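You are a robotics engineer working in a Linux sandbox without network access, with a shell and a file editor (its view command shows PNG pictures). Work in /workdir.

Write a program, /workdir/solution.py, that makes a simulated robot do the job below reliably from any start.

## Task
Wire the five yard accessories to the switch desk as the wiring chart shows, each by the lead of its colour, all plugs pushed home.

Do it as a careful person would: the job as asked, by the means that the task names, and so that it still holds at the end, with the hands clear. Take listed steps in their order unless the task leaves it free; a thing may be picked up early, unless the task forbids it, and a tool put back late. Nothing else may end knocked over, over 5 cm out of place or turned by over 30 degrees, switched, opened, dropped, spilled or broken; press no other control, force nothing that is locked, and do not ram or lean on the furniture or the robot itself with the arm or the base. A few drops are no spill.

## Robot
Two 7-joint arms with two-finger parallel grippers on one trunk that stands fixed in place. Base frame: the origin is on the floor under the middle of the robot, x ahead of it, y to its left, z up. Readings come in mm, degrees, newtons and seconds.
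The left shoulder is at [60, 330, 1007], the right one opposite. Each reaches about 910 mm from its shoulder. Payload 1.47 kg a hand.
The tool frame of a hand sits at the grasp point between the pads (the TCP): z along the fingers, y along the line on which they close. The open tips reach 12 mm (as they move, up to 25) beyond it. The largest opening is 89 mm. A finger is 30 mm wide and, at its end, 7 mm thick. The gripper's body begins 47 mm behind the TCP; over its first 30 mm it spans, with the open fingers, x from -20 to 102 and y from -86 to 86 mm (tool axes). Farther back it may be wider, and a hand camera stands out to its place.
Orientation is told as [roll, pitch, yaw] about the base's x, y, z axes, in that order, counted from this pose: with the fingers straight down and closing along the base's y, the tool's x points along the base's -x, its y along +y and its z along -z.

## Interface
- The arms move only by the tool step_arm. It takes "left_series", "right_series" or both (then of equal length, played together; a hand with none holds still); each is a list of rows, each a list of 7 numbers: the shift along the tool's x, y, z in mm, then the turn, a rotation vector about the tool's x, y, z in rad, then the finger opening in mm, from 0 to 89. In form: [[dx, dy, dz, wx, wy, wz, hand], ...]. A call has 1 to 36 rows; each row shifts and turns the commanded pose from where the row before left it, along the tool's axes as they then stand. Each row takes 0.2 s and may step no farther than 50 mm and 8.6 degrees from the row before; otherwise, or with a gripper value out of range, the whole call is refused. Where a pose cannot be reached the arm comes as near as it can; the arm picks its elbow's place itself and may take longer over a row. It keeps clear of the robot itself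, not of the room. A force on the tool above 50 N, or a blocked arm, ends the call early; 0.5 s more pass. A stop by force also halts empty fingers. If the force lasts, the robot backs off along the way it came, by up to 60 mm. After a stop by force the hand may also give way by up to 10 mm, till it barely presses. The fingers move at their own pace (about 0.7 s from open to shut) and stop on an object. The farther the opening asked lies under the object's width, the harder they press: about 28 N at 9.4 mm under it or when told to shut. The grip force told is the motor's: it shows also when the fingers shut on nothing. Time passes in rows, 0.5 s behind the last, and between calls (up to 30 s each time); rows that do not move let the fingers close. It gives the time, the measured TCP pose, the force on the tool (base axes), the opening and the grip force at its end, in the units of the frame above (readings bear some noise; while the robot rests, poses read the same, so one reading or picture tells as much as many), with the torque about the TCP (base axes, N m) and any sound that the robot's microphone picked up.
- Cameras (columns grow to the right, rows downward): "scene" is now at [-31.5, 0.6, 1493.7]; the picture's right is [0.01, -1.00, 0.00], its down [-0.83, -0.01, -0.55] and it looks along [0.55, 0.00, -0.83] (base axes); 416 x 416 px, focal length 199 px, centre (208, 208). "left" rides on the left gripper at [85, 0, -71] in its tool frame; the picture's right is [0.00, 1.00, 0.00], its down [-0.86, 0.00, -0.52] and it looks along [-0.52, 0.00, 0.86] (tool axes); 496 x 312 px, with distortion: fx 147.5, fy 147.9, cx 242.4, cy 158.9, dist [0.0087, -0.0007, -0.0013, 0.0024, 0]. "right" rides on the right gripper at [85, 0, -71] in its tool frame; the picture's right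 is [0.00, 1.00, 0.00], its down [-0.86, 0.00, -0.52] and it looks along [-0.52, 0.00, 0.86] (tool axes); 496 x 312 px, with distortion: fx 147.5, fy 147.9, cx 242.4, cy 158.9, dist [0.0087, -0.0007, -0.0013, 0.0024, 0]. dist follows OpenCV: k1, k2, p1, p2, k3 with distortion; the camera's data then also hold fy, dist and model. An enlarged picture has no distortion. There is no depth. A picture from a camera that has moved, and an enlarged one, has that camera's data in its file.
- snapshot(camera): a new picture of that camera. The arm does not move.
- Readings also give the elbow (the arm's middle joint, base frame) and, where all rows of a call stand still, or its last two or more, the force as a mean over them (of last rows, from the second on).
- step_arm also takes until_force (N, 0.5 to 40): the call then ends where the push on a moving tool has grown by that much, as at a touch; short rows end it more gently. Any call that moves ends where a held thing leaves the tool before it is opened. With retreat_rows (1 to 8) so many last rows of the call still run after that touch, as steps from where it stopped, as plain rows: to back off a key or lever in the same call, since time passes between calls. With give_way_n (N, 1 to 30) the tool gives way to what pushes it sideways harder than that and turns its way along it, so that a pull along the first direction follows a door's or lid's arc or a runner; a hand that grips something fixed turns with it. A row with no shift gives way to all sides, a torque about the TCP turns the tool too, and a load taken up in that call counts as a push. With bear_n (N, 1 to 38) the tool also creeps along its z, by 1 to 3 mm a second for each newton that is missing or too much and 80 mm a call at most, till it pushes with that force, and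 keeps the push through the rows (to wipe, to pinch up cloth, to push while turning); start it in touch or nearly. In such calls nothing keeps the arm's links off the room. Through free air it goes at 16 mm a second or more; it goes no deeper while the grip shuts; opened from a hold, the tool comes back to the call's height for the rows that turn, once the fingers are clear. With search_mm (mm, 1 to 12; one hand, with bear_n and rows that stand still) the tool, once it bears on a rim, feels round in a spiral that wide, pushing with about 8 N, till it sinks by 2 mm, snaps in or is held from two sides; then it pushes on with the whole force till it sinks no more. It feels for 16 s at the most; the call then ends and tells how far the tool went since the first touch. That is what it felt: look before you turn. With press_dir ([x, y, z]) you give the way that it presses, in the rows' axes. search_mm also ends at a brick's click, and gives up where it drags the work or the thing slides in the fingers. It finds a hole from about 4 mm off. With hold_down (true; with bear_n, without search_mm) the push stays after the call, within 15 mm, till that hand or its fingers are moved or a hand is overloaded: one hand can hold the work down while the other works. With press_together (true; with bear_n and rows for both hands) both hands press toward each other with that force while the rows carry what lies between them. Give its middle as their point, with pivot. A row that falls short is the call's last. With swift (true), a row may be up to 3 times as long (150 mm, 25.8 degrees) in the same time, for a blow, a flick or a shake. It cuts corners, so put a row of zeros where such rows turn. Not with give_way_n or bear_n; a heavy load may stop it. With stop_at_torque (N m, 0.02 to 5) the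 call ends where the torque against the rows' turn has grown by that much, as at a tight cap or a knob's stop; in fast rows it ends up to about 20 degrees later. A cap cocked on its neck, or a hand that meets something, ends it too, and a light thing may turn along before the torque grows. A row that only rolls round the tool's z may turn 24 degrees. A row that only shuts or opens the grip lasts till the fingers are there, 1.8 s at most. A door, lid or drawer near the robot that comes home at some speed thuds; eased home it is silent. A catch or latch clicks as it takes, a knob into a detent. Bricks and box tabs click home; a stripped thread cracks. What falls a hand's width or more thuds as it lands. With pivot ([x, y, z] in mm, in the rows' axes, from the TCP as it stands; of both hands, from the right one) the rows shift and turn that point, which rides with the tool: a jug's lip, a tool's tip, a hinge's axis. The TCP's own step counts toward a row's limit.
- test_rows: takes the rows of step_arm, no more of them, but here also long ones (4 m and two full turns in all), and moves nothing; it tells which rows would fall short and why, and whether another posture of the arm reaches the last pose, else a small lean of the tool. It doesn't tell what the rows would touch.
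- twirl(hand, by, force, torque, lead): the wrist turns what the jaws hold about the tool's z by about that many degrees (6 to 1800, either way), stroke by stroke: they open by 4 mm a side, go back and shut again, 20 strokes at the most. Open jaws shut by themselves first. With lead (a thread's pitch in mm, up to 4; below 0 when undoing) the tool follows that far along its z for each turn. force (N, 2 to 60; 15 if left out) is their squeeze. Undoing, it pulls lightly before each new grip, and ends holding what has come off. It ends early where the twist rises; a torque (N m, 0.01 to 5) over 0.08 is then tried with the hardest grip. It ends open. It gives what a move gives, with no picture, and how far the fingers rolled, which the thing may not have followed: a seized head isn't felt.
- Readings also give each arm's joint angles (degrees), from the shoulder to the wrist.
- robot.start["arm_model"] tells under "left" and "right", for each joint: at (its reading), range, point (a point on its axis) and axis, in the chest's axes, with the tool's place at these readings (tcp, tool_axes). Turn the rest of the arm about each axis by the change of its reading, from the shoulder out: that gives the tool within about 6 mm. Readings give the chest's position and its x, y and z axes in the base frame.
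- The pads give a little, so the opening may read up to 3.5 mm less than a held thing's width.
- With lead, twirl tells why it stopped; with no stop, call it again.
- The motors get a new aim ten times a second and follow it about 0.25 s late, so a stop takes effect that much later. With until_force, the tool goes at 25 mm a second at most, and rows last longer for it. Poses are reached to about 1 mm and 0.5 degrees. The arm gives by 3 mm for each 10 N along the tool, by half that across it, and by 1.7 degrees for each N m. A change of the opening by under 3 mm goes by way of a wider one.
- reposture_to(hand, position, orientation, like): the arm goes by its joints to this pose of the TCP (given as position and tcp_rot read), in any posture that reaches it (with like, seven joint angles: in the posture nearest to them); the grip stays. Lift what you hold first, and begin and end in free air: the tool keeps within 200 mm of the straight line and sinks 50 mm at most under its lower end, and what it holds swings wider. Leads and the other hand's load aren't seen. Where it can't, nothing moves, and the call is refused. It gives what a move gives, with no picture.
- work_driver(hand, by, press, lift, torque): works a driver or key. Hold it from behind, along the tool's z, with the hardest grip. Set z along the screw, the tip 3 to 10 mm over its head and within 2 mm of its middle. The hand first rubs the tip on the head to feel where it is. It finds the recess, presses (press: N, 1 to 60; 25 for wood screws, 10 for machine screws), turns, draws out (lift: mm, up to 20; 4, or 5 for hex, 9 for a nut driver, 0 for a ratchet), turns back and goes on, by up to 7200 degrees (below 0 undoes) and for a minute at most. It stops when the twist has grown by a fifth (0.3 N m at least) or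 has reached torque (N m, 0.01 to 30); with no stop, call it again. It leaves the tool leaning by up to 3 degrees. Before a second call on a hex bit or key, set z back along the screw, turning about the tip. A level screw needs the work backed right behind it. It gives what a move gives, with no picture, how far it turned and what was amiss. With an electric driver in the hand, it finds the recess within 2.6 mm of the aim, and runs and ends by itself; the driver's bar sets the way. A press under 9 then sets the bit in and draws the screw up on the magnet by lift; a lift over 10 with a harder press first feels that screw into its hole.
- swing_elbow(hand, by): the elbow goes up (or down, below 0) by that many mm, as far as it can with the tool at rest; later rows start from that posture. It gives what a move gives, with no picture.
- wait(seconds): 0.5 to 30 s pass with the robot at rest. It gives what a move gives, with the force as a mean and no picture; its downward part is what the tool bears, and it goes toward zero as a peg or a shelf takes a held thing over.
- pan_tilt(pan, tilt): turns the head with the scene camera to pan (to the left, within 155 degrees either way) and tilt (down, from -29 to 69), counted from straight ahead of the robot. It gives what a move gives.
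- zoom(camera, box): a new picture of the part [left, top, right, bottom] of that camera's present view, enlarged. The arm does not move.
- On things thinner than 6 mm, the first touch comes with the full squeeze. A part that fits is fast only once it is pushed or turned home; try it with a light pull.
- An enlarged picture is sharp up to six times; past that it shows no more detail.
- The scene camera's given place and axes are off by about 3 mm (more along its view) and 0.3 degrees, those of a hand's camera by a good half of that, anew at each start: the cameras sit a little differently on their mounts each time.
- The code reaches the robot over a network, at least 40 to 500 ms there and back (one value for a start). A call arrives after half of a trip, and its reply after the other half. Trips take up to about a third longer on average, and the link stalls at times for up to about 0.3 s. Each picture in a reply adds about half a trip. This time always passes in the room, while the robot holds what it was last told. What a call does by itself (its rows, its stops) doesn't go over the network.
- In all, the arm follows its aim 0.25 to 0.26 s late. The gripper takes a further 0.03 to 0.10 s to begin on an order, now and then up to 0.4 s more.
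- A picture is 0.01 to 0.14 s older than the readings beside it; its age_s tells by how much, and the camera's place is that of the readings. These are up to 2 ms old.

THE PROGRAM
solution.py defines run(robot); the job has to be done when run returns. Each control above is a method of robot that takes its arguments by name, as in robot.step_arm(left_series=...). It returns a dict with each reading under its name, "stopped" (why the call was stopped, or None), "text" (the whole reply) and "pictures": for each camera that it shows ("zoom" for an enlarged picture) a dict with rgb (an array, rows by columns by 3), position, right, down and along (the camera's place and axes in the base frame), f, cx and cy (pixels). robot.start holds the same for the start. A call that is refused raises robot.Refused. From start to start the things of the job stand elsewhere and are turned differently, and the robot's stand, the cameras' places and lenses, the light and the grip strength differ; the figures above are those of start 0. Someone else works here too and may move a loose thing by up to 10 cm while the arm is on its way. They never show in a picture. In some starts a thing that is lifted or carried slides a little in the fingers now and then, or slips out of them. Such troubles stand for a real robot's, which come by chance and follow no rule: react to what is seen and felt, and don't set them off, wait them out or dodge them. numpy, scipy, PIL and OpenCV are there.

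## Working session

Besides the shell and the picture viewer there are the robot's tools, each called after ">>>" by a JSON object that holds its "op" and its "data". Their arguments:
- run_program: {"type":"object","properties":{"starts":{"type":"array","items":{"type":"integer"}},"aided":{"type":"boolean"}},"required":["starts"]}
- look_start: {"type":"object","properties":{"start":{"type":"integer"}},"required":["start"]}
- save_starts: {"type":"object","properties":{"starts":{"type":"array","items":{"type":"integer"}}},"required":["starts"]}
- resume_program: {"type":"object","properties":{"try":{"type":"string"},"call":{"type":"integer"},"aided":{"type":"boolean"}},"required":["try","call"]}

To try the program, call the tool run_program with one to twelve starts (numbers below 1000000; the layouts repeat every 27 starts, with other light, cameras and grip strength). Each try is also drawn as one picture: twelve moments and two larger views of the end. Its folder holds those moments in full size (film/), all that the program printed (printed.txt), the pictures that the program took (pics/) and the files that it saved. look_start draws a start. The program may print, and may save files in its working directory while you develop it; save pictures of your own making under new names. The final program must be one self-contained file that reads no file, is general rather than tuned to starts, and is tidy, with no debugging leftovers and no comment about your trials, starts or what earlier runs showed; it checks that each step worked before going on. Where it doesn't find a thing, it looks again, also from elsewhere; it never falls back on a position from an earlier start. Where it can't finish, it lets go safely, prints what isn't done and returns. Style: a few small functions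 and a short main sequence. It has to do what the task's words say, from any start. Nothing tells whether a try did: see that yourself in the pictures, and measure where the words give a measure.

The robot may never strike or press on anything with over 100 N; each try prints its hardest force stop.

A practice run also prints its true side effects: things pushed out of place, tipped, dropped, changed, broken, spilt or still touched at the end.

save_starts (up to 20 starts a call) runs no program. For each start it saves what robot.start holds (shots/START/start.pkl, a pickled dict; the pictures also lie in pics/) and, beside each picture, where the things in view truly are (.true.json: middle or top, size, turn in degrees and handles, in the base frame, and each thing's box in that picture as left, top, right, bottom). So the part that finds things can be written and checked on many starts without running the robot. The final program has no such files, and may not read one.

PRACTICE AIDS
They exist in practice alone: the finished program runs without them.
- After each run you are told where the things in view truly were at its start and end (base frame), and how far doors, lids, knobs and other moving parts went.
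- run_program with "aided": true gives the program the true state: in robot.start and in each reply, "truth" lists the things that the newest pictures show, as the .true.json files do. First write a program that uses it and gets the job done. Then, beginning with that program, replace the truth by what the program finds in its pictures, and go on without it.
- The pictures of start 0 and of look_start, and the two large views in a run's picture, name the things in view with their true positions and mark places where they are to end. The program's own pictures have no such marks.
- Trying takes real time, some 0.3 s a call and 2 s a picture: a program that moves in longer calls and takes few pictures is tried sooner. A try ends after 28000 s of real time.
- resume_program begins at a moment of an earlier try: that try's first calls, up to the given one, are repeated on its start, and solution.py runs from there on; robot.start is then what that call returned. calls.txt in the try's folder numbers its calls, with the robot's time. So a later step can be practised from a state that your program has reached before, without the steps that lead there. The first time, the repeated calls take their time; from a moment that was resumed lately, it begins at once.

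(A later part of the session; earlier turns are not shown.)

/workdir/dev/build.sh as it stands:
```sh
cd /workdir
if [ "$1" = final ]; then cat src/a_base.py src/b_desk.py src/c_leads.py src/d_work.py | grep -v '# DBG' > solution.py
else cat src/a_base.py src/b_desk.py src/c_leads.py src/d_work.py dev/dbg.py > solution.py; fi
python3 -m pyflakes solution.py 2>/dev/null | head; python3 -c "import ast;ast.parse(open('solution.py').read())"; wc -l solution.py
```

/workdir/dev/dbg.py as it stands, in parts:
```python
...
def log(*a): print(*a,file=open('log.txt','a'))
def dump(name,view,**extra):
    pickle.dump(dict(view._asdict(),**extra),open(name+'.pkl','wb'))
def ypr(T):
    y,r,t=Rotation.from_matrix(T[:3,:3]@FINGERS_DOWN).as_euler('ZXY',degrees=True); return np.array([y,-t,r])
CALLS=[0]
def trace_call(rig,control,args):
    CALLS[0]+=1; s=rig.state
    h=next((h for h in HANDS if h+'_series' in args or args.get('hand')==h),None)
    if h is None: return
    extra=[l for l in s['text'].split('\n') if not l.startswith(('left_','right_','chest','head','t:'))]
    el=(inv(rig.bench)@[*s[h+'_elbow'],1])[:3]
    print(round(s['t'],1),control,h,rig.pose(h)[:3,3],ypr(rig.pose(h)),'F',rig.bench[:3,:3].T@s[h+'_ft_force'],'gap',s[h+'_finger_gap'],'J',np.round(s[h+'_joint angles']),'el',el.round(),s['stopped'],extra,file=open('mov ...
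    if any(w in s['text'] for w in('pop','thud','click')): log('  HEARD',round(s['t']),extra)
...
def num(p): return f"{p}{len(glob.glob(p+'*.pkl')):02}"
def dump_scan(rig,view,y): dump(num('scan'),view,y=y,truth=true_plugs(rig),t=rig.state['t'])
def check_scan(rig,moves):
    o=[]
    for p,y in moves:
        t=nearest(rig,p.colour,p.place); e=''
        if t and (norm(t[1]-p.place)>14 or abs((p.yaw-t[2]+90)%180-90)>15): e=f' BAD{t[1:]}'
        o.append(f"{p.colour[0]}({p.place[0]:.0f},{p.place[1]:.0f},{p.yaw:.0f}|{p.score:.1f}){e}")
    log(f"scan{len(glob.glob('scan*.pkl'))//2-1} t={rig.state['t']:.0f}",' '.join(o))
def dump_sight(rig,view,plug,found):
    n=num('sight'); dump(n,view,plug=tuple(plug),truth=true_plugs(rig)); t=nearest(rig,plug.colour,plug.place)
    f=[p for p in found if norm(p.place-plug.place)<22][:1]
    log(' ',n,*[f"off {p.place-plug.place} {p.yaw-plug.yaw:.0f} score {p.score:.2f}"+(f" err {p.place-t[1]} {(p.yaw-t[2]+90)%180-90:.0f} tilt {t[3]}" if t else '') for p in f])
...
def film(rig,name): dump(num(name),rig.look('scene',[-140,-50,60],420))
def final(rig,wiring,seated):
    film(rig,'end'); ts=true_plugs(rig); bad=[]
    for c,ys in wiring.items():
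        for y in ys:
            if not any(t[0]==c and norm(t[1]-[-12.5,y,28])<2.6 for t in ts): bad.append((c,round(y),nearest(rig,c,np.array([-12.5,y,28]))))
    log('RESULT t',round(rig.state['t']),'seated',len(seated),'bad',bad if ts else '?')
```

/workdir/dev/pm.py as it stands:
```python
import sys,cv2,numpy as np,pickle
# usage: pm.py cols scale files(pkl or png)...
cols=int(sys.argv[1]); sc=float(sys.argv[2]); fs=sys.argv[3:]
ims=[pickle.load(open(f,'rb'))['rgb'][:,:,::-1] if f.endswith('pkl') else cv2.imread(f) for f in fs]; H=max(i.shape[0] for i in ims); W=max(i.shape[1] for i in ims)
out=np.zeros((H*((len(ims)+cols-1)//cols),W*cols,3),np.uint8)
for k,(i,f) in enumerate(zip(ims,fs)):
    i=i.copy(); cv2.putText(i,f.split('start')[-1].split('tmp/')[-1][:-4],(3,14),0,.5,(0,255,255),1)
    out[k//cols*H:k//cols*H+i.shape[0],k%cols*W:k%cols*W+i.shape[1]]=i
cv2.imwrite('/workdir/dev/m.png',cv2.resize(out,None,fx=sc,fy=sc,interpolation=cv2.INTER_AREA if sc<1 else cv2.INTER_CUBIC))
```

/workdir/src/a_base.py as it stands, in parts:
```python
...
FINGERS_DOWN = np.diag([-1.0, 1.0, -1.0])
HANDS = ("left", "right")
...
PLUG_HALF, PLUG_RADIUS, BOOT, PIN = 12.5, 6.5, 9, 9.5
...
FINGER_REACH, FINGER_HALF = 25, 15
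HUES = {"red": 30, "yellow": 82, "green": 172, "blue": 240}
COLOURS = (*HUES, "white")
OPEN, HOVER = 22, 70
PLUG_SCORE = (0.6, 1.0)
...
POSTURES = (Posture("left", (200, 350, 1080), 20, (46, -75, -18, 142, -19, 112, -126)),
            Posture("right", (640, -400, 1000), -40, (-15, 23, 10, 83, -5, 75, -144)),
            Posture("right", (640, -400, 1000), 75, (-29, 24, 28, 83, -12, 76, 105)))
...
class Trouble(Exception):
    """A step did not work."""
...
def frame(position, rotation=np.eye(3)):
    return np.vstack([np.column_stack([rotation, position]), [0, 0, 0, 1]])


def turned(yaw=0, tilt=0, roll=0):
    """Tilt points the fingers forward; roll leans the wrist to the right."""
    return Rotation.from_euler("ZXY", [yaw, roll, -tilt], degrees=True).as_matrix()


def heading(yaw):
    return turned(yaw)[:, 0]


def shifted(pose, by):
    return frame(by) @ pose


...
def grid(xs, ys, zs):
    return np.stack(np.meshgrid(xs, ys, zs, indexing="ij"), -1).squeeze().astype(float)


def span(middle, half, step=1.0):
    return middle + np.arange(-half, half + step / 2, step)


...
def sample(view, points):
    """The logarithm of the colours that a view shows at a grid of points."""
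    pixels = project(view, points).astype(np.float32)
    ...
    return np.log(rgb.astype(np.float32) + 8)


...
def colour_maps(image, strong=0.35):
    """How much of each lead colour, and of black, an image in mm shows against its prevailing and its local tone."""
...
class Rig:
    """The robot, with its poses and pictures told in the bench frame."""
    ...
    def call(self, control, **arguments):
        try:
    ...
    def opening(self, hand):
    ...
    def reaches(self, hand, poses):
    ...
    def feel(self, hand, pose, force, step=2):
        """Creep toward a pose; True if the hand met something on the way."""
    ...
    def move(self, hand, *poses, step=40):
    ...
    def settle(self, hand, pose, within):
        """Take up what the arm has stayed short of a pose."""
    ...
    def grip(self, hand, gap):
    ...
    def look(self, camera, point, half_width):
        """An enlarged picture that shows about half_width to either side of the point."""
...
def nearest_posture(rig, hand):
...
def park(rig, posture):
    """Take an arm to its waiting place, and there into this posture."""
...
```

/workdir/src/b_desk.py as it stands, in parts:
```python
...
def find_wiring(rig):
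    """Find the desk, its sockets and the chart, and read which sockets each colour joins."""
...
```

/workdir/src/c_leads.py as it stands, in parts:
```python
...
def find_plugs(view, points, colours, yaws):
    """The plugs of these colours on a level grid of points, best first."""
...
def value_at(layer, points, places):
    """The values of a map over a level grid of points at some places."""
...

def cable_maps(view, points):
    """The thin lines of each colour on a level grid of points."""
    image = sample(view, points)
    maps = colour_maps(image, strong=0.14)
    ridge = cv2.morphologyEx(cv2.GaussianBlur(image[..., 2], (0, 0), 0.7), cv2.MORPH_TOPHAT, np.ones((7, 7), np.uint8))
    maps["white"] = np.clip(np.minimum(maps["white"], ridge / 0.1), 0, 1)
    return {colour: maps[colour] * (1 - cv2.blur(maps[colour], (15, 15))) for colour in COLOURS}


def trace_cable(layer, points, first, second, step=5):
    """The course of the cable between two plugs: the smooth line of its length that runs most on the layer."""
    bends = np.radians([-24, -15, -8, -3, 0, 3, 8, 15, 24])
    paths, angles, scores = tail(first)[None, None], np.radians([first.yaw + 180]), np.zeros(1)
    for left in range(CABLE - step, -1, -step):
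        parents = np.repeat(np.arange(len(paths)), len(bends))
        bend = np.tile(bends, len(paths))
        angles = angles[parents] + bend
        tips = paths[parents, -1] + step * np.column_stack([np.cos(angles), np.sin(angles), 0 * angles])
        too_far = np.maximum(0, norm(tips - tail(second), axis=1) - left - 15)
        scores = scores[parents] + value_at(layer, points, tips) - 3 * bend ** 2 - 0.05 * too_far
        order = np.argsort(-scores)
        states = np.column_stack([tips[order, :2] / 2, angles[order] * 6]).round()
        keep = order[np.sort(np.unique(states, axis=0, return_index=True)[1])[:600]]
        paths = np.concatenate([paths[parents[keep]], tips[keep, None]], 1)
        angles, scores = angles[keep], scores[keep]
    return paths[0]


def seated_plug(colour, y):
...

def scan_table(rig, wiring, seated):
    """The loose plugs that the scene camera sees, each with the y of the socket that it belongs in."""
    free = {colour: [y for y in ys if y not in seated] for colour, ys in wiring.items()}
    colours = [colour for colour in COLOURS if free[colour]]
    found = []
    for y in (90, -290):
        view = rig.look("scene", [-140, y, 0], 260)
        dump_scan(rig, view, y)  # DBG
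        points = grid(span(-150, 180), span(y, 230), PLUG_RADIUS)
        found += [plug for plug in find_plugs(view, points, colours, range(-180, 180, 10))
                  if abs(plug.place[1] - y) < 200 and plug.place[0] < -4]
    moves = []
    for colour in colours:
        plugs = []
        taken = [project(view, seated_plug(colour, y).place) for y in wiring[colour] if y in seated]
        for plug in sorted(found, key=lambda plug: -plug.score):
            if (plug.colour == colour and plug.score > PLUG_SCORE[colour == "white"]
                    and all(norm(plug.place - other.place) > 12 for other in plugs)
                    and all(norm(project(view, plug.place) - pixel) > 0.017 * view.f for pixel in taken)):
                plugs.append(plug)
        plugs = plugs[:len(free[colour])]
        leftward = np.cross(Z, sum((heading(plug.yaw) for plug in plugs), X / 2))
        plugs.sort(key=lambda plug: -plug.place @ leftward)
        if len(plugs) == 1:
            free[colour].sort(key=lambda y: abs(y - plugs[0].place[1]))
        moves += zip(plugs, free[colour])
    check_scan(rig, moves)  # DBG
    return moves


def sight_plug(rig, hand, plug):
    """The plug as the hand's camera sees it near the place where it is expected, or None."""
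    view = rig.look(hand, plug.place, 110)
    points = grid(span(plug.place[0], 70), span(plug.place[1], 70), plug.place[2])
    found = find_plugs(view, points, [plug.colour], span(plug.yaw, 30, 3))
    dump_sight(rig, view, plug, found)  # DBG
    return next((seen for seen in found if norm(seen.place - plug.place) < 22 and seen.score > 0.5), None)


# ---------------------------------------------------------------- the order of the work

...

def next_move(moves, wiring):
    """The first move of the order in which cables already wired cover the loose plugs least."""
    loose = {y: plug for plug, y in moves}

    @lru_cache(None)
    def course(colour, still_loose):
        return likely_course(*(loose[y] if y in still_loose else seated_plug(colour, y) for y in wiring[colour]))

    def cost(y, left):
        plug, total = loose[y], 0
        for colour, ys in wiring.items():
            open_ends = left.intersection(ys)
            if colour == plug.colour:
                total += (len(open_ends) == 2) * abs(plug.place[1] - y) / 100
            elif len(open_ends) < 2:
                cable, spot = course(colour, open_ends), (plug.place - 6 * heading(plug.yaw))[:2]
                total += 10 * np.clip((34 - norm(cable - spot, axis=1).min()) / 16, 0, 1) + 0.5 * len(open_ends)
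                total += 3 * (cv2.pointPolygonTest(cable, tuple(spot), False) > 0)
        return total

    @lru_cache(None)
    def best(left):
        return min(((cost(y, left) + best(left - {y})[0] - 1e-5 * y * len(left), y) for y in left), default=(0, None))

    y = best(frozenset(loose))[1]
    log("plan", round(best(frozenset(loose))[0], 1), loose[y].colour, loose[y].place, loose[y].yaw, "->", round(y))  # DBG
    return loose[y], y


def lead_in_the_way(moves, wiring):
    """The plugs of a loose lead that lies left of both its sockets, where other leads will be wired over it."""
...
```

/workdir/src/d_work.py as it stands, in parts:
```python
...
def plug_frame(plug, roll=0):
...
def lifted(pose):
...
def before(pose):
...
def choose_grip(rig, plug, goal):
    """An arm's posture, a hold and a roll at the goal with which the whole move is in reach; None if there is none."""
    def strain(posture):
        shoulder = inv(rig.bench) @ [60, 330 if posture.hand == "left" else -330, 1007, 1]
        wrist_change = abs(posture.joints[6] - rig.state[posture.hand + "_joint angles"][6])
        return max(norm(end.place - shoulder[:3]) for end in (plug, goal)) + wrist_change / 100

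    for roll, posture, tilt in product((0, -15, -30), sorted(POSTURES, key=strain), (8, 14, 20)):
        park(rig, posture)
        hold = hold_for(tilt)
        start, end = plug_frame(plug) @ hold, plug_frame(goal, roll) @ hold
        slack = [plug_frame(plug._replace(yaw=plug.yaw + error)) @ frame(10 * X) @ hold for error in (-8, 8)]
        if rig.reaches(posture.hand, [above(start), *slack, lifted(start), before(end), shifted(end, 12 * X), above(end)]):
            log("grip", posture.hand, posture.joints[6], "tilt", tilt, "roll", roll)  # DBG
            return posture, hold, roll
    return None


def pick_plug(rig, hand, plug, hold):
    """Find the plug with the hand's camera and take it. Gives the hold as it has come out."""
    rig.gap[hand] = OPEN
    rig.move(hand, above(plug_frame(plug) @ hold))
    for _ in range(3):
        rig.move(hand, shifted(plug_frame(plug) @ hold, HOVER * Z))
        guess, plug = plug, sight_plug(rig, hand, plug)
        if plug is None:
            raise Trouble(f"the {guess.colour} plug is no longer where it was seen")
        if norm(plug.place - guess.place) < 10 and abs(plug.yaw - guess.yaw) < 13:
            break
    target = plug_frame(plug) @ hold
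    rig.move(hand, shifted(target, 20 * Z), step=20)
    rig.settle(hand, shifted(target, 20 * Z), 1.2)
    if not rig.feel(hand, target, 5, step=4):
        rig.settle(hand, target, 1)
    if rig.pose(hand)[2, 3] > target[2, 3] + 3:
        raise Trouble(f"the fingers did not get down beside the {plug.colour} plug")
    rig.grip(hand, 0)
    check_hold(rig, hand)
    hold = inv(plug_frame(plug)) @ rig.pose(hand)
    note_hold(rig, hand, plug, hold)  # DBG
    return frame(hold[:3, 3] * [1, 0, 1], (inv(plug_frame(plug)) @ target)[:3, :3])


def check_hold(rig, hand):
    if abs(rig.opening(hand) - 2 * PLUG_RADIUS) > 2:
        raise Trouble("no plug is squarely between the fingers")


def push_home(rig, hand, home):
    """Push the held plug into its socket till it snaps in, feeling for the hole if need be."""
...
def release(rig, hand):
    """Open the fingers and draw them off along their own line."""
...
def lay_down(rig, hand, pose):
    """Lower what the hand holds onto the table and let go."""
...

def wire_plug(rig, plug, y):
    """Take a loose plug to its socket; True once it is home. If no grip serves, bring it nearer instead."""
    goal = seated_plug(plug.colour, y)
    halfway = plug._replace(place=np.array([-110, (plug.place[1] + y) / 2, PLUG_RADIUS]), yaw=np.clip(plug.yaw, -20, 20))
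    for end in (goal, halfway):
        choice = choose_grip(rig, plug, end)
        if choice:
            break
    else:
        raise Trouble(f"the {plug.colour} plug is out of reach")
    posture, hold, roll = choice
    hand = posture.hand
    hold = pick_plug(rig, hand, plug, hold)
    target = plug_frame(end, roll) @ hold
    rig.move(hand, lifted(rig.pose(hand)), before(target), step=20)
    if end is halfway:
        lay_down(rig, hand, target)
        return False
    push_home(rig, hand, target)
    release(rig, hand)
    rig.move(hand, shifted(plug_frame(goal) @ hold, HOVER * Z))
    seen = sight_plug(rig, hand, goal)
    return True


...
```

View /workdir/dev/m.png

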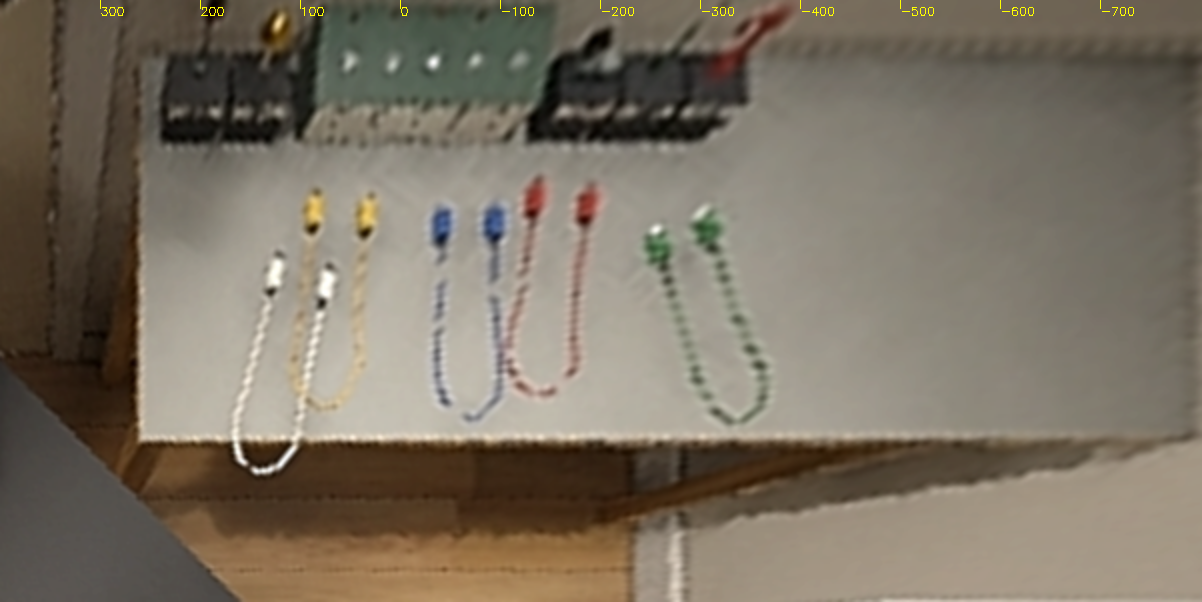

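```bash
cd /workdir; python3 - <<'E'
s=open('src/c_leads.py').read()
i=s.index('def cable_maps'); j=s.index('def trace_cable')
s=s[:i]+'''def cable_maps(view, points):
    """The thin lines of each colour on a level grid of points. In glare a white cable shows by its shade alone."""
    image = sample(view, points)
    maps = colour_maps(image, strong=0.14)
    blue = cv2.GaussianBlur(image[..., 2], (0, 0), 0.7)
    light, shade = (cv2.morphologyEx(blue, kind, np.ones((7, 7), np.uint8)) / 0.1
                    for kind in (cv2.MORPH_TOPHAT, cv2.MORPH_BLACKHAT))
    glare = cv2.dilate(blue, np.ones((9, 9), np.uint8)) > np.log(250)
    plain = sum(maps[colour] for colour in HUES) < 0.3
    maps["white"] = np.clip(np.maximum(np.minimum(maps["white"], light), shade * glare * plain), 0, 1)
    return {colour: maps[colour] * (1 - cv2.blur(maps[colour], (15, 15))) for colour in COLOURS}


'''+s[j:]
i=s.index('def scan_table'); j=s.index('# ---------------------------------------------------------------- the order')
s=s[:i]+'''def loose_plugs(view, points, colours, yaws, seated):
    """The plugs on the table in a view, without the seated ones that are seen against it."""
    eye = view.pose[:3, 3]

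    def covers(other, plug):
        sight = (plug.place - eye) / norm(plug.place - eye)
        return other.colour == plug.colour and norm(np.cross(sight, other.place - eye)) < 8

    return [plug for plug in find_plugs(view, points, colours, yaws)
            if plug.place[0] < -4 and not any(covers(other, plug) for other in seated.values())]


def scene_views(rig):
    return [(rig.look("scene", [-140, y, 0], 260), y, 200) for y in (90, -290)]


def hand_views(rig):
    """Views of the table from over it, for plugs that the scene camera misses."""
    views = []
    for posture, ys in zip(POSTURES, ((170, 10), (-150, -330))):
        park(rig, posture)
        for y in ys:
            pose = frame([-150, y, 210], turned(-45 if posture.hand == "right" else 0) @ FINGERS_DOWN)
            if rig.reaches(posture.hand, [pose]):
                rig.move(posture.hand, pose)
                views.append((rig.look(posture.hand, [-140, y, 0], 300), y, 120))
        park(rig, posture)
    return views


def list_moves(views, wiring, seated):
    """The loose plugs that the views (view, y, half width) show, each with the y of the socket that it belongs in."""
    free = {colour: [y for y in ys if y not in seated] for colour, ys in wiring.items()}
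    colours = [colour for colour in COLOURS if free[colour]]
    found = [plug for view, y, half in views
             for plug in loose_plugs(view, grid(span(-150, 180), span(y, half + 30), PLUG_RADIUS), colours,
                                     range(-180, 180, 10), seated)
             if abs(plug.place[1] - y) < half and plug.score > PLUG_SCORE[plug.colour == "white"]]
    moves = []
    for colour in colours:
        plugs = []
        for plug in sorted(found, key=lambda plug: -plug.score):
            if plug.colour == colour and all(norm(plug.place - other.place) > 12 for other in plugs):
                plugs.append(plug)
        plugs = plugs[:len(free[colour])]
        leftward = np.cross(Z, sum((heading(plug.yaw) for plug in plugs), X / 2))
        plugs.sort(key=lambda plug: -plug.place @ leftward)
        if len(plugs) == 1:
            free[colour].sort(key=lambda y: abs(y - plugs[0].place[1]))
        moves += zip(plugs, free[colour])
    return moves


def scan_table(rig, wiring, seated):
    """The moves still to make, from the scene camera and, if plugs are missing there, from the hands' as well."""
    views = scene_views(rig)
    moves = list_moves(views, wiring, seated)
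    check_scan(rig, views, moves)  # DBG
    if len(moves) + len(seated) < 2 * len(wiring):
        views += hand_views(rig)
        moves = list_moves(views, wiring, seated)
        check_scan(rig, views[2:], moves)  # DBG
    return moves


def sight_plug(rig, hand, plug, seated):
    """The plug as the hand's camera sees it near the place where it is expected, or None."""
    view = rig.look(hand, plug.place, 110)
    points = grid(span(plug.place[0], 70), span(plug.place[1], 70), plug.place[2])
    found = loose_plugs(view, points, [plug.colour], span(plug.yaw, 30, 3), seated)
    dump_sight(rig, view, plug, found)  # DBG
    return next((seen for seen in found if norm(seen.place - plug.place) < 22 and seen.score > 0.5), None)


'''+s[j:]
s=s.replace('def next_move(moves, wiring):','def next_move(moves, wiring, misses):')
i=s.index('    def cost(y, left)'); j=s.index('    @lru_cache(None)\n    def best')
s=s[:i]+'''    def cost(y, left):
        plug, total = loose[y], 8 * misses[y] * len(left)
        spot = (plug.place - 6 * heading(plug.yaw))[:2]
        for colour, ys in wiring.items():
            open_ends = left.intersection(ys)
            if len(open_ends) == 2:
                total += (colour == plug.colour) * abs(plug.place[1] - y) / 100
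                continue
            cable = course(colour, open_ends)
            if colour == plug.colour:
                cable = cable[30:] if y == ys[0] else cable[:-30]
            else:
                total += 3 * (cv2.pointPolygonTest(cable, tuple(spot), False) > 0) + 0.5 * len(open_ends)
            total += 10 * np.clip((34 - norm(cable - spot, axis=1).min()) / 16, 0, 1)
        return total

'''+s[j:]
s=s.replace("8 * misses[y] * len(left)","8 * misses[y] * (len(left) == len(loose))")
open('src/c_leads.py','w').write(s)

s=open('src/d_work.py').read()
s=s.replace("def pick_plug(rig, hand, plug, hold):","def pick_plug(rig, hand, plug, hold, seated):").replace("sight_plug(rig, hand, plug)","sight_plug(rig, hand, plug, seated)")
i=s.index('def wire_plug')
s=s[:i]+'''def standing_out(rig, hand, goal, hold):
    """How far the plug stands out of its socket, as the hand sees it from above; infinite if it is not there."""
    rig.move(hand, shifted(plug_frame(goal) @ hold, HOVER * Z))
    seen = sight_plug(rig, hand, goal, {})
    return (goal.place - seen.place)[0] if seen and abs(seen.place - goal.place)[1] < 6 else np.inf


def wire_plug(rig, plug, y, seated):
    """Take a loose plug to its socket and push it home. If no grip serves for that, bring it nearer."""
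    goal = seated_plug(plug.colour, y)
    halfway = plug._replace(place=np.array([-110, (plug.place[1] + y) / 2, PLUG_RADIUS]), yaw=np.clip(plug.yaw, -20, 20))
    for end in (goal, halfway):
        choice = choose_grip(rig, plug, end)
        if choice:
            break
    else:
        raise Trouble(f"the {plug.colour} plug is out of reach")
    hand, aim, roll = choice
    target = plug_frame(end, roll) @ pick_plug(rig, hand, plug, aim, seated)
    rig.move(hand, lifted(rig.pose(hand)), before(target), step=20)
    if end is halfway:
        return lay_down(rig, hand, target)
    push_home(rig, hand, target)
    release(rig, hand)
    if standing_out(rig, hand, goal, frame([0, 0, 0], turned(0, 0, roll)) @ aim) > PIN + 3:
        raise Trouble(f"the {plug.colour} plug did not stay in its socket")
    seated[y] = goal


def pinch_cable(rig, hand, colour, piece, pose):
    """Find a piece of cable with the hand's camera and take it by its middle, where the pose has the fingers."""
    rig.gap[hand] = 16
    rig.move(hand, shifted(pose, 110 * Z))
    middle = piece[len(piece) // 2]
    points = grid(span(middle[0], 90), span(middle[1], 90), 2)
    view = rig.look(hand, middle, 130)
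    shifts = grid(span(0, 16), span(0, 16), 0).reshape(-1, 1, 3)
    match = value_at(cable_maps(view, points)[colour], points, piece + shifts).mean(1)
    log("  bend", match.max().round(2), shifts[match.argmax(), 0]); dump(num("bend"), view, piece=piece)  # DBG
    if match.max() < 0.25:
        raise Trouble(f"the {colour} cable is no longer where it was seen")
    pose = shifted(pose, shifts[match.argmax(), 0])
    rig.move(hand, shifted(pose, 18 * Z), step=25)
    rig.settle(hand, shifted(pose, 18 * Z), 1.5)
    rig.feel(hand, shifted(pose, -5 * Z), 3, step=3)
    rig.grip(hand, 0)
    log("  pinch", rig.pose(hand)[:3, 3], rig.opening(hand))  # DBG
    check_hold(rig, hand, "cable")


def trace_leads(rig, moves):
    """The course of each cable that has both plugs loose."""
    points = grid(span(-180, 200), span(-50, 380), 2)
    maps = cable_maps(rig.look("scene", [-150, -50, 0], 400), points)
    pairs = {colour: [plug for plug, _ in moves if plug.colour == colour] for colour in COLOURS}
    return {colour: trace_cable(maps[colour], points, *pair) * [1, 1, 0] for colour, pair in pairs.items() if len(pair) == 2}


def pinch_pose(course, index):
    run = course[index + 2] - course[index - 2]
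    return frame(course[index] + FINGER_REACH * Z, turned(np.degrees(np.arctan2(run[1], run[0])) % 180 - 180) @ FINGERS_DOWN)


def freest_spot(course, others, liking):
    """The index near the one liked at which the fingers can take a cable without meeting the others."""
    def cost(index):
        pose = pinch_pose(course, index)
        local = abs((others - course[index]) @ pose[:3, :3])
        room = np.maximum(local[:, 0] - FINGER_HALF, local[:, 1] - 15).min(initial=99)
        return 5 * max(0, 5 - room) + abs(index - liking)

    return min(range(len(course) // 2 - 11, len(course) // 2 + 12), key=cost)


def laying_path(landing, yaw, tilt, hanging):
    """Poses that set the hanging plugs down at the landing and draw the cable out behind them."""
    def pose(back, height, share):
        return frame(landing - back * heading(yaw) + height * Z, turned(yaw - 90, share * tilt) @ FINGERS_DOWN) @ frame(-FINGER_REACH * Z)

    return [pose(0, hanging + 30, 1), *(pose(hanging * np.sin(a), hanging * np.cos(a) + 12, 0.5 + 0.5 * np.cos(a))
                                        for a in np.radians(range(15, 91, 15)))]


def set_aside(rig, plugs, moves, misses):
    """Carry a whole lead by the bend of its cable to the free table right of the others."""
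    hand, colour = "right", plugs[0].colour
    park(rig, POSTURES[1])
    courses = trace_leads(rig, moves)
    course = courses.pop(colour)
    others = np.vstack([np.empty((0, 3)), *courses.values()])
    index = freest_spot(course, others, len(course) // 2 + (0, 6, -6, 11)[misses % 4])
    hanging = 5 * max(index, len(course) - 1 - index) + PLUG_HALF
    grasp, toward = pinch_pose(course, index), np.mean([plug.place for plug in plugs], 0) * [1, 1, 0] - course[index]
    way_in = frame([-170, -100, 200], turned(-70) @ FINGERS_DOWN)
    way_up = [shifted(grasp, 0.1 * toward + 100 * Z), shifted(grasp, 0.4 * toward + (hanging + 30) * Z)]
    clear_y = others[others[:, 0] > -190, 1].min(initial=-270)
    for margin, tilt, (x, yaw) in product((60, 35, 10), (15, 30, 45), ((-120, 45), (-150, 55))):
        way_down = laying_path(np.array([x, clear_y - margin, 0]), yaw, tilt, hanging)
        if rig.reaches(hand, [way_in, grasp, *way_up, *way_down]):
            break
    else:
        raise Trouble(f"there is no place for the {colour} lead within reach")
    log("aside", index - len(course) // 2, course[index], ypr(grasp), "to", x, clear_y - margin, yaw, tilt)  # DBG
    rig.move(hand, way_in)
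    pinch_cable(rig, hand, colour, course[index - 9:index + 10], grasp)
    rig.move(hand, *way_up, step=15)
    rig.move(hand, way_down[0], step=15)
    rig.call("wait", seconds=1)
    check_hold(rig, hand, "cable")
    film(rig, "hang")  # DBG
    rig.move(hand, *way_down[1:], step=10)
    release(rig, hand)


def put_down(rig, hand):
    """Lower what the hand still holds onto the open table."""
    pose = rig.pose(hand)
    if rig.opening(hand) > 1 and pose[2, 3] > FINGER_REACH + 12:
        place = np.clip(pose[:3, 3], [-240, -450, 0], [-80, 200, 500])
        rig.move(hand, frame(place, pose[:3, :3]), step=10)
        lay_down(rig, hand, frame([*place[:2], FINGER_REACH + 5], pose[:3, :3]))


def clear_hands(rig):
    """Let go of whatever is still held, and take both arms to their waiting places."""
    for hand in HANDS:
        with suppress(Trouble):
            if rig.gap[hand] == 0:
                put_down(rig, hand)
        with suppress(Trouble):
            if rig.gap[hand] == 0:
                release(rig, hand)
            if rig.pose(hand)[2, 3] < 190:
                rig.move(hand, shifted(rig.pose(hand), [-40, 0, 200 - rig.pose(hand)[2, 3]]))
        park(rig, nearest_posture(rig, hand))


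# ---------------------------------------------------------------- the job

def wire_loose_plugs(rig, wiring, seated):
    """Seat one plug after another, looking at the table anew before each."""
    misses = Counter()
    for _ in range(22):
        moves = scan_table(rig, wiring, seated) if len(seated) < 2 * len(wiring) else []
        if not moves:
            return
        lead = lead_in_the_way(moves, wiring) if misses["aside"] < 4 else None
        plug, y = (None, "aside") if lead else next_move(moves, wiring, misses)
        try:
            if lead:
                set_aside(rig, lead, moves, misses["aside"])
            else:
                wire_plug(rig, plug, y, seated)
        except Trouble as trouble:
            print(f"Trying again: {trouble}.")
            log("TROUBLE", trouble)  # DBG
            misses[y] += 1
            if sum(misses.values()) > 4: clear_hands(rig); return  # DBG
        clear_hands(rig)


def run(robot):
    rig, wiring, seated = Rig(robot), {}, {}
    try:
        wiring = find_wiring(rig)
        wire_loose_plugs(rig, wiring, seated)
    except Trouble as trouble:
        print(f"Stopped: {trouble}.")
        log("STOPPED", trouble)  # DBG
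    final(rig, wiring, seated)  # DBG
'''
s=s.replace("            return posture, hold, roll","            return posture.hand, hold, roll").replace('''"""An arm's posture, a hold and a roll at the goal with which the whole move is in reach; None if there is none."""''','''"""A hand, its hold and its roll at the goal with which the whole move is in reach; None if there is none."""''')
s=s.replace('''def check_hold(rig, hand):
    if abs(rig.opening(hand) - 2 * PLUG_RADIUS) > 2:
        raise Trouble("no plug is squarely between the fingers")''','''def check_hold(rig, hand, thing):
    least, most = {"plug": (11, 15), "cable": (1, 4.6)}[thing]
    if not least < rig.opening(hand) < most:
        raise Trouble(f"no single {thing} is between the fingers")''').replace("check_hold(rig, hand)\n",'check_hold(rig, hand, "plug")\n')
open('src/d_work.py','w').write(s)

s=open('dev/dbg.py').read()
s=s.replace('''def check_scan(rig,moves):
    o=[]''','''def check_scan(rig,views,moves):
    o=[]; n=num('scan')
    for v,y,_ in views: dump_scan(rig,v,y)''').replace('''f"scan{len(glob.glob('scan*.pkl'))//2-1} t=''','''f"{n} t=''')
s=s.replace("    if h is None: return\n","    if h is None or control=='test_rows': return\n").replace("print(round(s['t'],1),control","print(CALLS[0],round(s['t'],1),control").replace("""'chest','head','t:'))]""","""'chest','head','t:')) and 'joints allow' not in l]""")
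open('dev/dbg.py','w').write(s)
E
bash dev/build.sh; python3 dev/t_plug.py t
```

```text
925 solution.py
1 [(59, 2), (57, 9), (30, 3), (53, 9), (67, 4)] 0.54
2 [(55, 5), (55, 3), (28, 9), (61, 5), (71, 3)] 0.52
3 [(54, 5), (61, 4), (21, 6), (53, 10), (76, 5)] 0.33
4 [(56, 9), (60, 6), (13, 10), (60, 11), (74, 8)] 0.33
5 [(59, 6), (56, 1), (14, 9), (52, 7), (68, 1)] 0.45
6 [(61, 4), (60, 1), (13, 7), (64, 4), (68, 4)] 0.44
7 [(49, 9), (52, 3), (33, 5), (66, 4), (71, 4)] 0.46
9 [(54, 10), (53, 2), (29, 3), (57, 5), (67, 4)] 0.36
10 [(57, 6), (53, 2), (29, 8), (63, 3), (55, 3)] 0.35
11 [(57, 5), (58, 4), (16, 6), (54, 9), (74, 2)] 0.32
12 [(53, 9), (58, 3), (13, 15), (57, 7), (71, 8)] 0.32
13 [(52, 6), (61, 3), (25, 8), (48, 7), (76, 4)] 0.32
```

>>> {"op": "run_program", "data": {"starts": [27], "aided": true}}

```text
start 27: the program ran to its end; ended at 592 s after 439 calls; force stops 0; side effects: none; picture: runs/019_start27/film.png
truly, at the start (base frame, mm): red lead middle [537.0, -117.0, 743.0]; red plug middle [598.0, -21.0, 746.0], turned 134.0 degrees; red plug middle [634.0, -58.0, 746.0], turned 134.0 degrees; yellow lead middle [384.0, 41.0, 743.0]; yellow plug middle [463.0, 123.0, 746.0], turned 123.0 degrees; yellow plug middle [491.0, 79.0, 746.0], turned 123.0 degrees; green lead middle [617.0, -238.0, 743.0]; green plug middle [649.0, -129.0, 746.0], turned 151.0 degrees; green plug middle [694.0, -155.0, 746.0], turned 151.0 degrees; blue lead middle [527.0, -4.0, 743.0]; blue plug middle [611.0, 73.0, 746.0], turned 119.0 degrees; blue plug middle [636.0, 27.0, 746.0], turned 119.0 degrees; white lead middle [321.0, 93.0, 743.0]; white plug middle [369.0, 197.0, 746.0], turned 142.0 degrees; white plug middle [410.0, 165.0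, 746.0], turned 142.0 degrees; door lever middle [361.0, 519.0, 1021.0], turned to -0.0 degrees (shut 0.0, open 40.0)
truly, at the end (base frame, mm): red lead middle [549.0, 21.0, 753.0]; red plug middle [535.0, 168.0, 768.0], turned 135.0 degrees; red plug middle [696.0, 7.0, 768.0], turned 135.0 degrees; yellow lead middle [428.0, 130.0, 752.0]; yellow plug middle [439.0, 265.0, 768.0], turned 135.0 degrees; yellow plug middle [562.0, 142.0, 768.0], turned 135.0 degrees; green lead middle [594.0, -29.0, 754.0]; green plug middle [588.0, 115.0, 768.0], turned 135.0 degrees; green plug middle [738.0, -35.0, 768.0], turned 135.0 degrees; blue lead middle [476.0, 84.0, 753.0]; blue plug middle [481.0, 222.0, 768.0], turned 135.0 degrees; blue plug middle [615.0, 88.0, 768.0], turned 135.0 degrees; white lead middle [631.0, -103.0, 749.0]; white plug middle [642.0, 61.0, 768.0], turned 135.0 degrees; white plug middle [764.0, -227.0, 746.0], turned 56.0 degrees; door middle [157.0, 723.0, 999.0], turned to 0.0 degrees (shut 0.0, open 100.0)
truly, parts that move: door lever turns from 0 (shut) to 40 (open) degrees: -0 at the start, -0 to -0 on the way, -0 at the end; door turns from 0 (shut) to 100 (open) degrees: 0 at the start, 0 to 0 on the way, 0 at the end
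Looking again: the sockets were not all seen.
Trying again: no single cable is between the fingers.
Trying again: no single cable is between the fingers.
Trying again: the right arm fell short of its aim.
Trying again: the white plug is no longer where it was seen.
Trying again: the white plug is no longer where it was seen.
```

```bash
cd /workdir; cut -c1-220 runs/019*/log.txt
```

```text
survey 23 [-304.7 -271.1 -211.5 -151.8  -76.3  -38.     0.    38.2   76.1  152.   212. ] 20.52 [-4.3 11.9 -0.4] [ 0.7  0.3 -2.5] [-1.5 -2.8  2.9] [597.4 122.2 739.6]
survey 24 [-271.9 -212.2 -152.   -75.8  -37.9    0.    37.9   75.9  151.7  211.4] 0.6 [-4.6 12.4 -0. ] [ 1.4  0.9 -1.8] [-1.3 -2.6  1.3] [596.9 122.5 740. ]
scan00 t=58 r(-101,-103,0|1.5) r(-102,-155,0|1.4) y(-93,94,-10|1.4) y(-104,43,-10|1.4) g(-143,-215,20|1.3) g(-129,-265,20|1.3) b(-25,-48,-20|1.5) b(-40,-98,-20|1.5) w(-109,214,10|1.6) w(-102,162,10|1.6)
aside 0 [-293.1  158.9    0. ] [-70.7  -0.    0. ] to -120 -344.92467104517004 45 15
  bend 0.47 [1. 4. 0.]
  pinch [-293.6  163.8   27.8] 0.1
TROUBLE no single cable is between the fingers
scan02 t=87 r(-101,-103,0|1.5) r(-102,-155,0|1.4) y(-93,94,-10|1.4) y(-104,43,-10|1.4) g(-143,-215,20|1.3) g(-129,-265,20|1.3) b(-25,-48,-20|1.5) b(-40,-98,-20|1.4) w(-101,213,0|1.7) w(-102,162,10|1.6)
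aside 3 [-283.5  151.7    0. ] [-48.3  -0.    0. ] to -120 -345.52231594419294 45 15
  bend 0.31 [-2.  3.  0.]
  pinch [-286.6  152.7   27.7] 0.0
TROUBLE no single cable is between the fingers
scan04 t=114 r(-101,-103,0|1.5) r(-102,-155,0|1.4) y(-93,94,-10|1.4) y(-104,43,-10|1.4) g(-143,-215,20|1.3) g(-129,-265,20|1.3) b(-25,-48,-20|1.5) b(-40,-98,-20|1.4) w(-114,212,10|1.6) w(-113,160,10|1.6)
aside -6 [-291.3  182.1    0. ] [-143.5   -0.     0. ] to -120 -345.1487072621858 45 15
  bend 0.43 [ 1. -2.  0.]
  pinch [-289.1  178.7   25. ] 3.0
scan06 t=164 r(-101,-103,0|1.5) r(-102,-155,0|1.4) y(-93,94,-10|1.4) y(-104,43,-10|1.5) g(-143,-215,20|1.3) g(-129,-265,20|1.3) b(-25,-48,-20|1.5) b(-40,-98,-20|1.4) w(-212,-376,30|1.6) w(-137,-394,50|1.5)
plan 5.4 yellow [-104.    43.     6.5] -10.0 -> 38
grip left -126 tilt 8 roll 0
  sight00 off [0. 0. 0.] -3 score 1.59 err [ 1.6 -1.1  0.5] -1 tilt 90
  hold [-11.8   0.9  23.4] [-0.1  8.  -0.3] 13.3
  pre00 [-13.6   0.3  -0.1] [0.2 8.2 0. ] ('yellow', array([-27.1,  37.8,  28. ]), np.float64(-0.015336539035246233), 90)
  push 0 [2.5 0.5 0.3] True
  push 1 [2.5 0.6 0.3] False
  sight01 off [2. 0. 0.] 0 score 1.68 err [ 0.3 -0.6 -0. ] 0 tilt 90
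scan08 t=200 r(-101,-103,0|1.5) r(-102,-156,0|1.4) y(-93,94,-10|1.4) g(-143,-215,20|1.3) g(-129,-265,20|1.3) b(-25,-48,-20|1.5) b(-40,-98,-20|1.5) w(-212,-376,30|1.6) w(-137,-394,50|1.5)
plan 5.4 yellow [-93.   94.    6.5] -10.0 -> 211
grip left -126 tilt 8 roll 0
  sight02 off [0. 1. 0.] 0 score 1.60 err [ 1.3 -0.1  0.5] 2 tilt 90
  hold [-10.9  -0.1  24.1] [ 0.4  7.9 -0.4] 13.3
  pre01 [-14.3  -0.4   0. ] [-0.2  8.1 -0.2] ('yellow', array([-28.5, 211.7,  28. ]), np.float64(-0.015336539035246233), 90)
  push 0 [2.4 0.9 0.1] True
  push 1 [2.5 1.1 0.2] False
  sight03 off [3. 1. 0.] 0 score 1.66 err [ 1.3 -0.  -0. ] 0 tilt 90
scan10 t=237 r(-101,-103,0|1.5) r(-102,-155,0|1.4) g(-143,-215,20|1.3) g(-129,-265,20|1.3) b(-25,-48,-20|1.5) b(-40,-98,-20|1.5) w(-212,-376,30|1.6) w(-137,-394,50|1.5)
plan 5.4 blue [-25.  -48.    6.5] -20.0 -> 152
grip left -126 tilt 8 roll 0
  sight04 off [1. 2. 0.] 3 score 1.60 err [ 1.  -1.   0.5] -1 tilt 90
  hold [-11.    0.5  23.4] [ 0.   8.4 -0.3] 13.2
  pre02 [-14.4   0.2  -0.4] [0.1 8.2 0. ] ('blue', array([-28.5, 152.3,  28. ]), np.float64(-0.015336539035246233), 90)
  push 0 [3.  0.4 0.2] True
  push 1 [2.9 0.6 0.1] False
  sight05 off [3. 0. 0.] 0 score 1.35 err [ 2.  -0.6 -0. ] 0 tilt 89
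scan12 t=276 r(-101,-103,0|1.5) r(-102,-155,0|1.4) g(-143,-215,20|1.3) g(-129,-265,20|1.3) b(-38,-94,-40|1.4) w(-212,-376,30|1.6) w(-137,-394,50|1.5)
plan 3.4 blue [-38.  -94.    6.5] -40.0 -> -38
grip left -126 tilt 8 roll 0
  sight06 off [0. 0. 0.] -3 score 1.64 err [ 1.2 -2.4  0.5] -1 tilt 90
  hold [-11.9   0.2  23.9] [ 0.5  8.2 -0.2] 13.1
  pre03 [-13.9   0.2   0.1] [-0.2  7.7  0.1] ('blue', array([-29.2, -37.9,  28. ]), np.float64(-0.015336539035246233), 90)
  push 0 [4.1 0.2 0. ] True
  push 1 [ 4.   0.1 -0.1] False
  sight07 off [3. 0. 0.] 0 score 1.66 err [ 2.1 -0.7 -0. ] 0 tilt 90
scan14 t=315 r(-101,-103,0|1.5) r(-102,-155,0|1.4) g(-143,-215,20|1.3) g(-129,-265,20|1.3) w(-212,-376,30|1.6) w(-137,-394,50|1.6)
plan 3.4 red [-102.  -155.     6.5] 0.0 -> -152
grip left -126 tilt 8 roll 0
  sight08 off [2. 0. 0.] 0 score 1.59 err [ 1.4 -1.2  0.5] 1 tilt 90
  hold [-10.4   0.3  23.5] [-0.   7.9  0.5] 13.0
  pre04 [-13.9  -0.1   0.3] [0.4 8.1 0. ] ('red', array([ -27.9, -152.4,   29. ]), np.float64(-0.015336539035246233), 90)
  push 0 [3.1 0.2 0. ] True
  push 1 [3.2 0.3 0.1] False
  sight09 off [3. 0. 0.] 0 score 1.62 err [ 2.1 -0.3 -0. ] 0 tilt 90
scan16 t=354 r(-101,-103,0|1.5) g(-143,-215,20|1.3) g(-129,-265,20|1.3) w(-212,-376,30|1.6) w(-137,-394,50|1.6)
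plan 3.4 red [-101.  -103.     6.5] 0.0 -> 76
grip left -126 tilt 8 roll 0
  sight10 off [2. 0. 0.] 0 score 1.59 err [ 1.7 -0.8  0.5] 1 tilt 90
  hold [-11.4   0.3  22.9] [-0.2  7.8  0.1] 13.2
  pre05 [-14.3  -0.2  -0.3] [ 0.3  8.2 -0.2] ('red', array([-28.5,  75.9,  28. ]), np.float64(-0.015336539035246233), 90)
  push 0 [ 2.6 -0.  -0.4] True
  push 1 [ 2.8 -0.  -0.3] False
  sight11 off [2. 0. 0.] 0 score 1.66 err [ 1. -0. -0.] 0 tilt 90
scan18 t=394 g(-143,-215,20|1.3) g(-129,-265,20|1.3) w(-212,-376,30|1.6) w(-137,-394,50|1.5)
plan 3.4 green [-143.  -215.     6.5] 20.0 -> 0
grip right 105 tilt 8 roll 0
  sight12 off [2. 0. 0.] -3 score 1.41 err [ 0.  -0.4  0.5] 1 tilt 90
  hold [-11.3   0.6  21.7] [0.2 7.8 0. ] 12.9
  pre06 [-14.6  -0.1   0. ] [0.1 8.1 0. ] ('green', array([-27.1,  -0.4,  28. ]), np.float64(-0.015336539035246233), 90)
  push 0 [ 1.   0.6 -0.1] True
  push 1 [1.2 0.7 0.1] False
  sight13 off [2. 0. 0.] 0 score 1.10 err [ 1. -1. -0.] 0 tilt 90
scan20 t=434 g(-124,-258,-70|1.3) w(-212,-376,30|1.6) w(-137,-394,50|1.6)
plan 1.2 green [-124.  -258.     6.5] -70.0 -> -212
grip right -144 tilt 20 roll 0
  sight14 off [2. 1. 0.] 3 score 1.44 err [ 0.6 -1.3  0.5] 1 tilt 90
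  hold [-15.4  -0.6  23.3] [-0.  20.3 -0.3] 12.9
  pre07 [-13.8  -0.3   0.1] [ 0.3 19.9  0. ] ('green', array([ -28.6, -212.6,   28. ]), np.float64(-0.015336539035246233), 89)
  push 0 [2.6 0.5 0.6] True
  push 1 [2.6 0.5 0.6] False
  sight15 off [2. 0. 0.] 0 score 1.23 err [ 1.1 -1.1 -0. ] 0 tilt 89
scan22 t=477 w(-212,-376,30|1.6) w(-137,-394,50|1.5)
plan 1.2 white [-137.  -394.     6.5] 50.0 -> -272
grip right 105 tilt 8 roll -15
TROUBLE the right arm fell short of its aim
scan24 t=503 w(-212,-376,30|1.6) w(-137,-394,50|1.5)
plan 3.0 white [-212.  -376.     6.5] 30.0 -> -76
grip right 105 tilt 8 roll 0
  sight16 off [2. 5. 0.] 6 score 1.50 err [ 1.1 -0.1  0.5] -1 tilt 90
  hold [-11.8  -0.3  24.4] [0.2 8.1 0. ] 13.2
  pre08 [-13.8   0.7   0.8] [-0.3  8.1 -0.3] ('white', array([-27.1, -75.4,  29. ]), np.float64(-0.015336539035246233), 90)
  push 0 [ 1.8  0.4 -0.3] True
  push 1 [ 1.8  0.4 -0.3] False
  sight17 off [1. 0. 0.] 0 score 1.63 err [ 0.1 -0.4 -0. ] 0 tilt 90
scan26 t=542 w(-130,-369,-80|1.5)
plan 8.0 white [-130.  -369.     6.5] -80.0 -> -272
grip right -144 tilt 20 roll -15
  sight18 off [-15.  14.   0.] -21 score 0.44 err [-16.   10.3   0.5] -22 tilt 90
TROUBLE the white plug is no longer where it was seen
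scan28 t=570 w(-130,-369,-80|1.5)
plan 16.0 white [-130.  -369.     6.5] -80.0 -> -272
grip right -144 tilt 20 roll -15
  sight19 off [-15.  15.   0.] -21 score 0.45 err [-16.   11.3   0.5] -22 tilt 90
TROUBLE the white plug is no longer where it was seen
RESULT t 592 seated 9 bad [('white', -272, ('white', array([-129. , -365.3,    6. ]), np.float64(-79.01533653903525), 90))]
```

```bash
cd /workdir; r=runs/019_start27; cat > dev/ov.py <<'E'
import sys,pickle,cv2,numpy as np
# overlay 'piece' on bend pkls -> /tmp/*.png
for f in sys.argv[1:]:
    p=pickle.load(open(f,'rb')); im=p['rgb'][:,:,::-1].copy(); l=(p['piece']+[0,0,2]-p['pose'][:3,3])@p['pose'][:3,:3]
    for q in p['centre']+p['f']*l[:,:2]/l[:,2:]: cv2.circle(im,tuple(int(round(x)) for x in q),2,(255,0,255),-1)
    cv2.imwrite('/tmp/'+f.split('/')[-1][:-4]+'.png',im)
E
python3 dev/ov.py $r/bend*.pkl; python3 dev/pm.py 3 1 /tmp/bend0[012].png $r/sight18.pkl $r/scan07.pkl $r/scan27.pkl $r/hang00.pkl $r/end00.pkl $r/scan21.pkl; awk '$2>476 && $2<503' $r/moves.txt | cut -c1-330;  awk '$2>62 && $2<78' $r/moves.txt | cut -c1-130
```

```text
337 476.6 reposture_to right [-339.  -400.1  260.5] [-85.    0.1   0.1] F [ 0.1  0.1 -0.9] gap 21.8 J [ -15.   22.   11.   83.   -4.   75. -144.] el [-615.  -72.  521.] None []
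343 484.6 reposture_to right [-338.7 -399.6  260. ] [30.3 -0.   0.1] F [-0.  -0.3  0.7] gap 21.8 J [-29.  24.  29.  83. -12.  76. 105.] el [-629.  -91.  518.] None []
350 491.0 reposture_to right [-338.4 -399.6  259.9] [-85.2   0.1  -0.1] F [ 0.5 -0.6  0.3] gap 21.8 J [ -16.   22.   12.   83.   -5.   75. -144.] el [-615.  -76.  522.] None []
354 497.1 reposture_to right [-338.8 -399.9  260.2] [30.1 -0.   0.1] F [-0.6 -0.3 -0.1] gap 21.8 J [-28.  24.  28.  83. -11.  76. 105.] el [-628.  -89.  516.] None []
356 498.8 step_arm right [-185.5 -404.   180. ] [49.9  8.  -0.2] F [-0.1  0.4  0.3] gap 21.8 J [-11.  56.  28.  44. -15.  83.  92.] el [-528. -151.  392.] None []
357 500.0 step_arm right [-151.  -401.9  115. ] [49.9  8.   0. ] F [ 0.1 -0.1  0.2] gap 21.8 J [ -2.  71.  22.  25. -13.  85.  91.] el [-487. -141.  314.] None ['right hand out of reach, approached as far as the arm can: row 3 (row 3: the arm is stretched; short by 15.0 mm and 0.0 degrees)']
358 501.2 step_arm right [-191.8 -400.9  194.4] [49.9  8.1  0.2] F [ 0.6 -0.  -0.4] gap 21.8 J [-7. 53. 17. 46. -5. 84. 89.] el [-526. -141.  405.] None []
60 69.9 step_arm right [-171.2  -95.1  197.9] [-70.   -0.3  -0.2] F [-0.5  1.3 -0.4] gap 88.5 J [  16.   18.   14.  100.   -4.   6
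61 72.9 step_arm right [-290.5  156.3  134.8] [-70.8  -0.1   0. ] F [-0.3 -0.1  0. ] gap 15.9 J [ 30.  -2.  28. 135.   2.  46. -97
63 74.5 step_arm right [-292.1  163.6   44.7] [-70.8   0.2   0.1] F [-0.1  0.7 -0.9] gap 15.9 J [ 32.  11.  27. 139. -10.  31. -87
64 75.4 step_arm right [-291.2  162.8   43.8] [-70.8   0.2   0.1] F [-0.1 -0.1 -0.7] gap 15.9 J [ 32.  12.  27. 139. -11.  31. -87
65 77.4 step_arm right [-293.6  163.8   27.8] [-70.3  -0.2  -0.2] F [-0.4 -0.6 -0.1] gap 15.9 J [ 32.  14.  26. 139. -12.  29. -86
```

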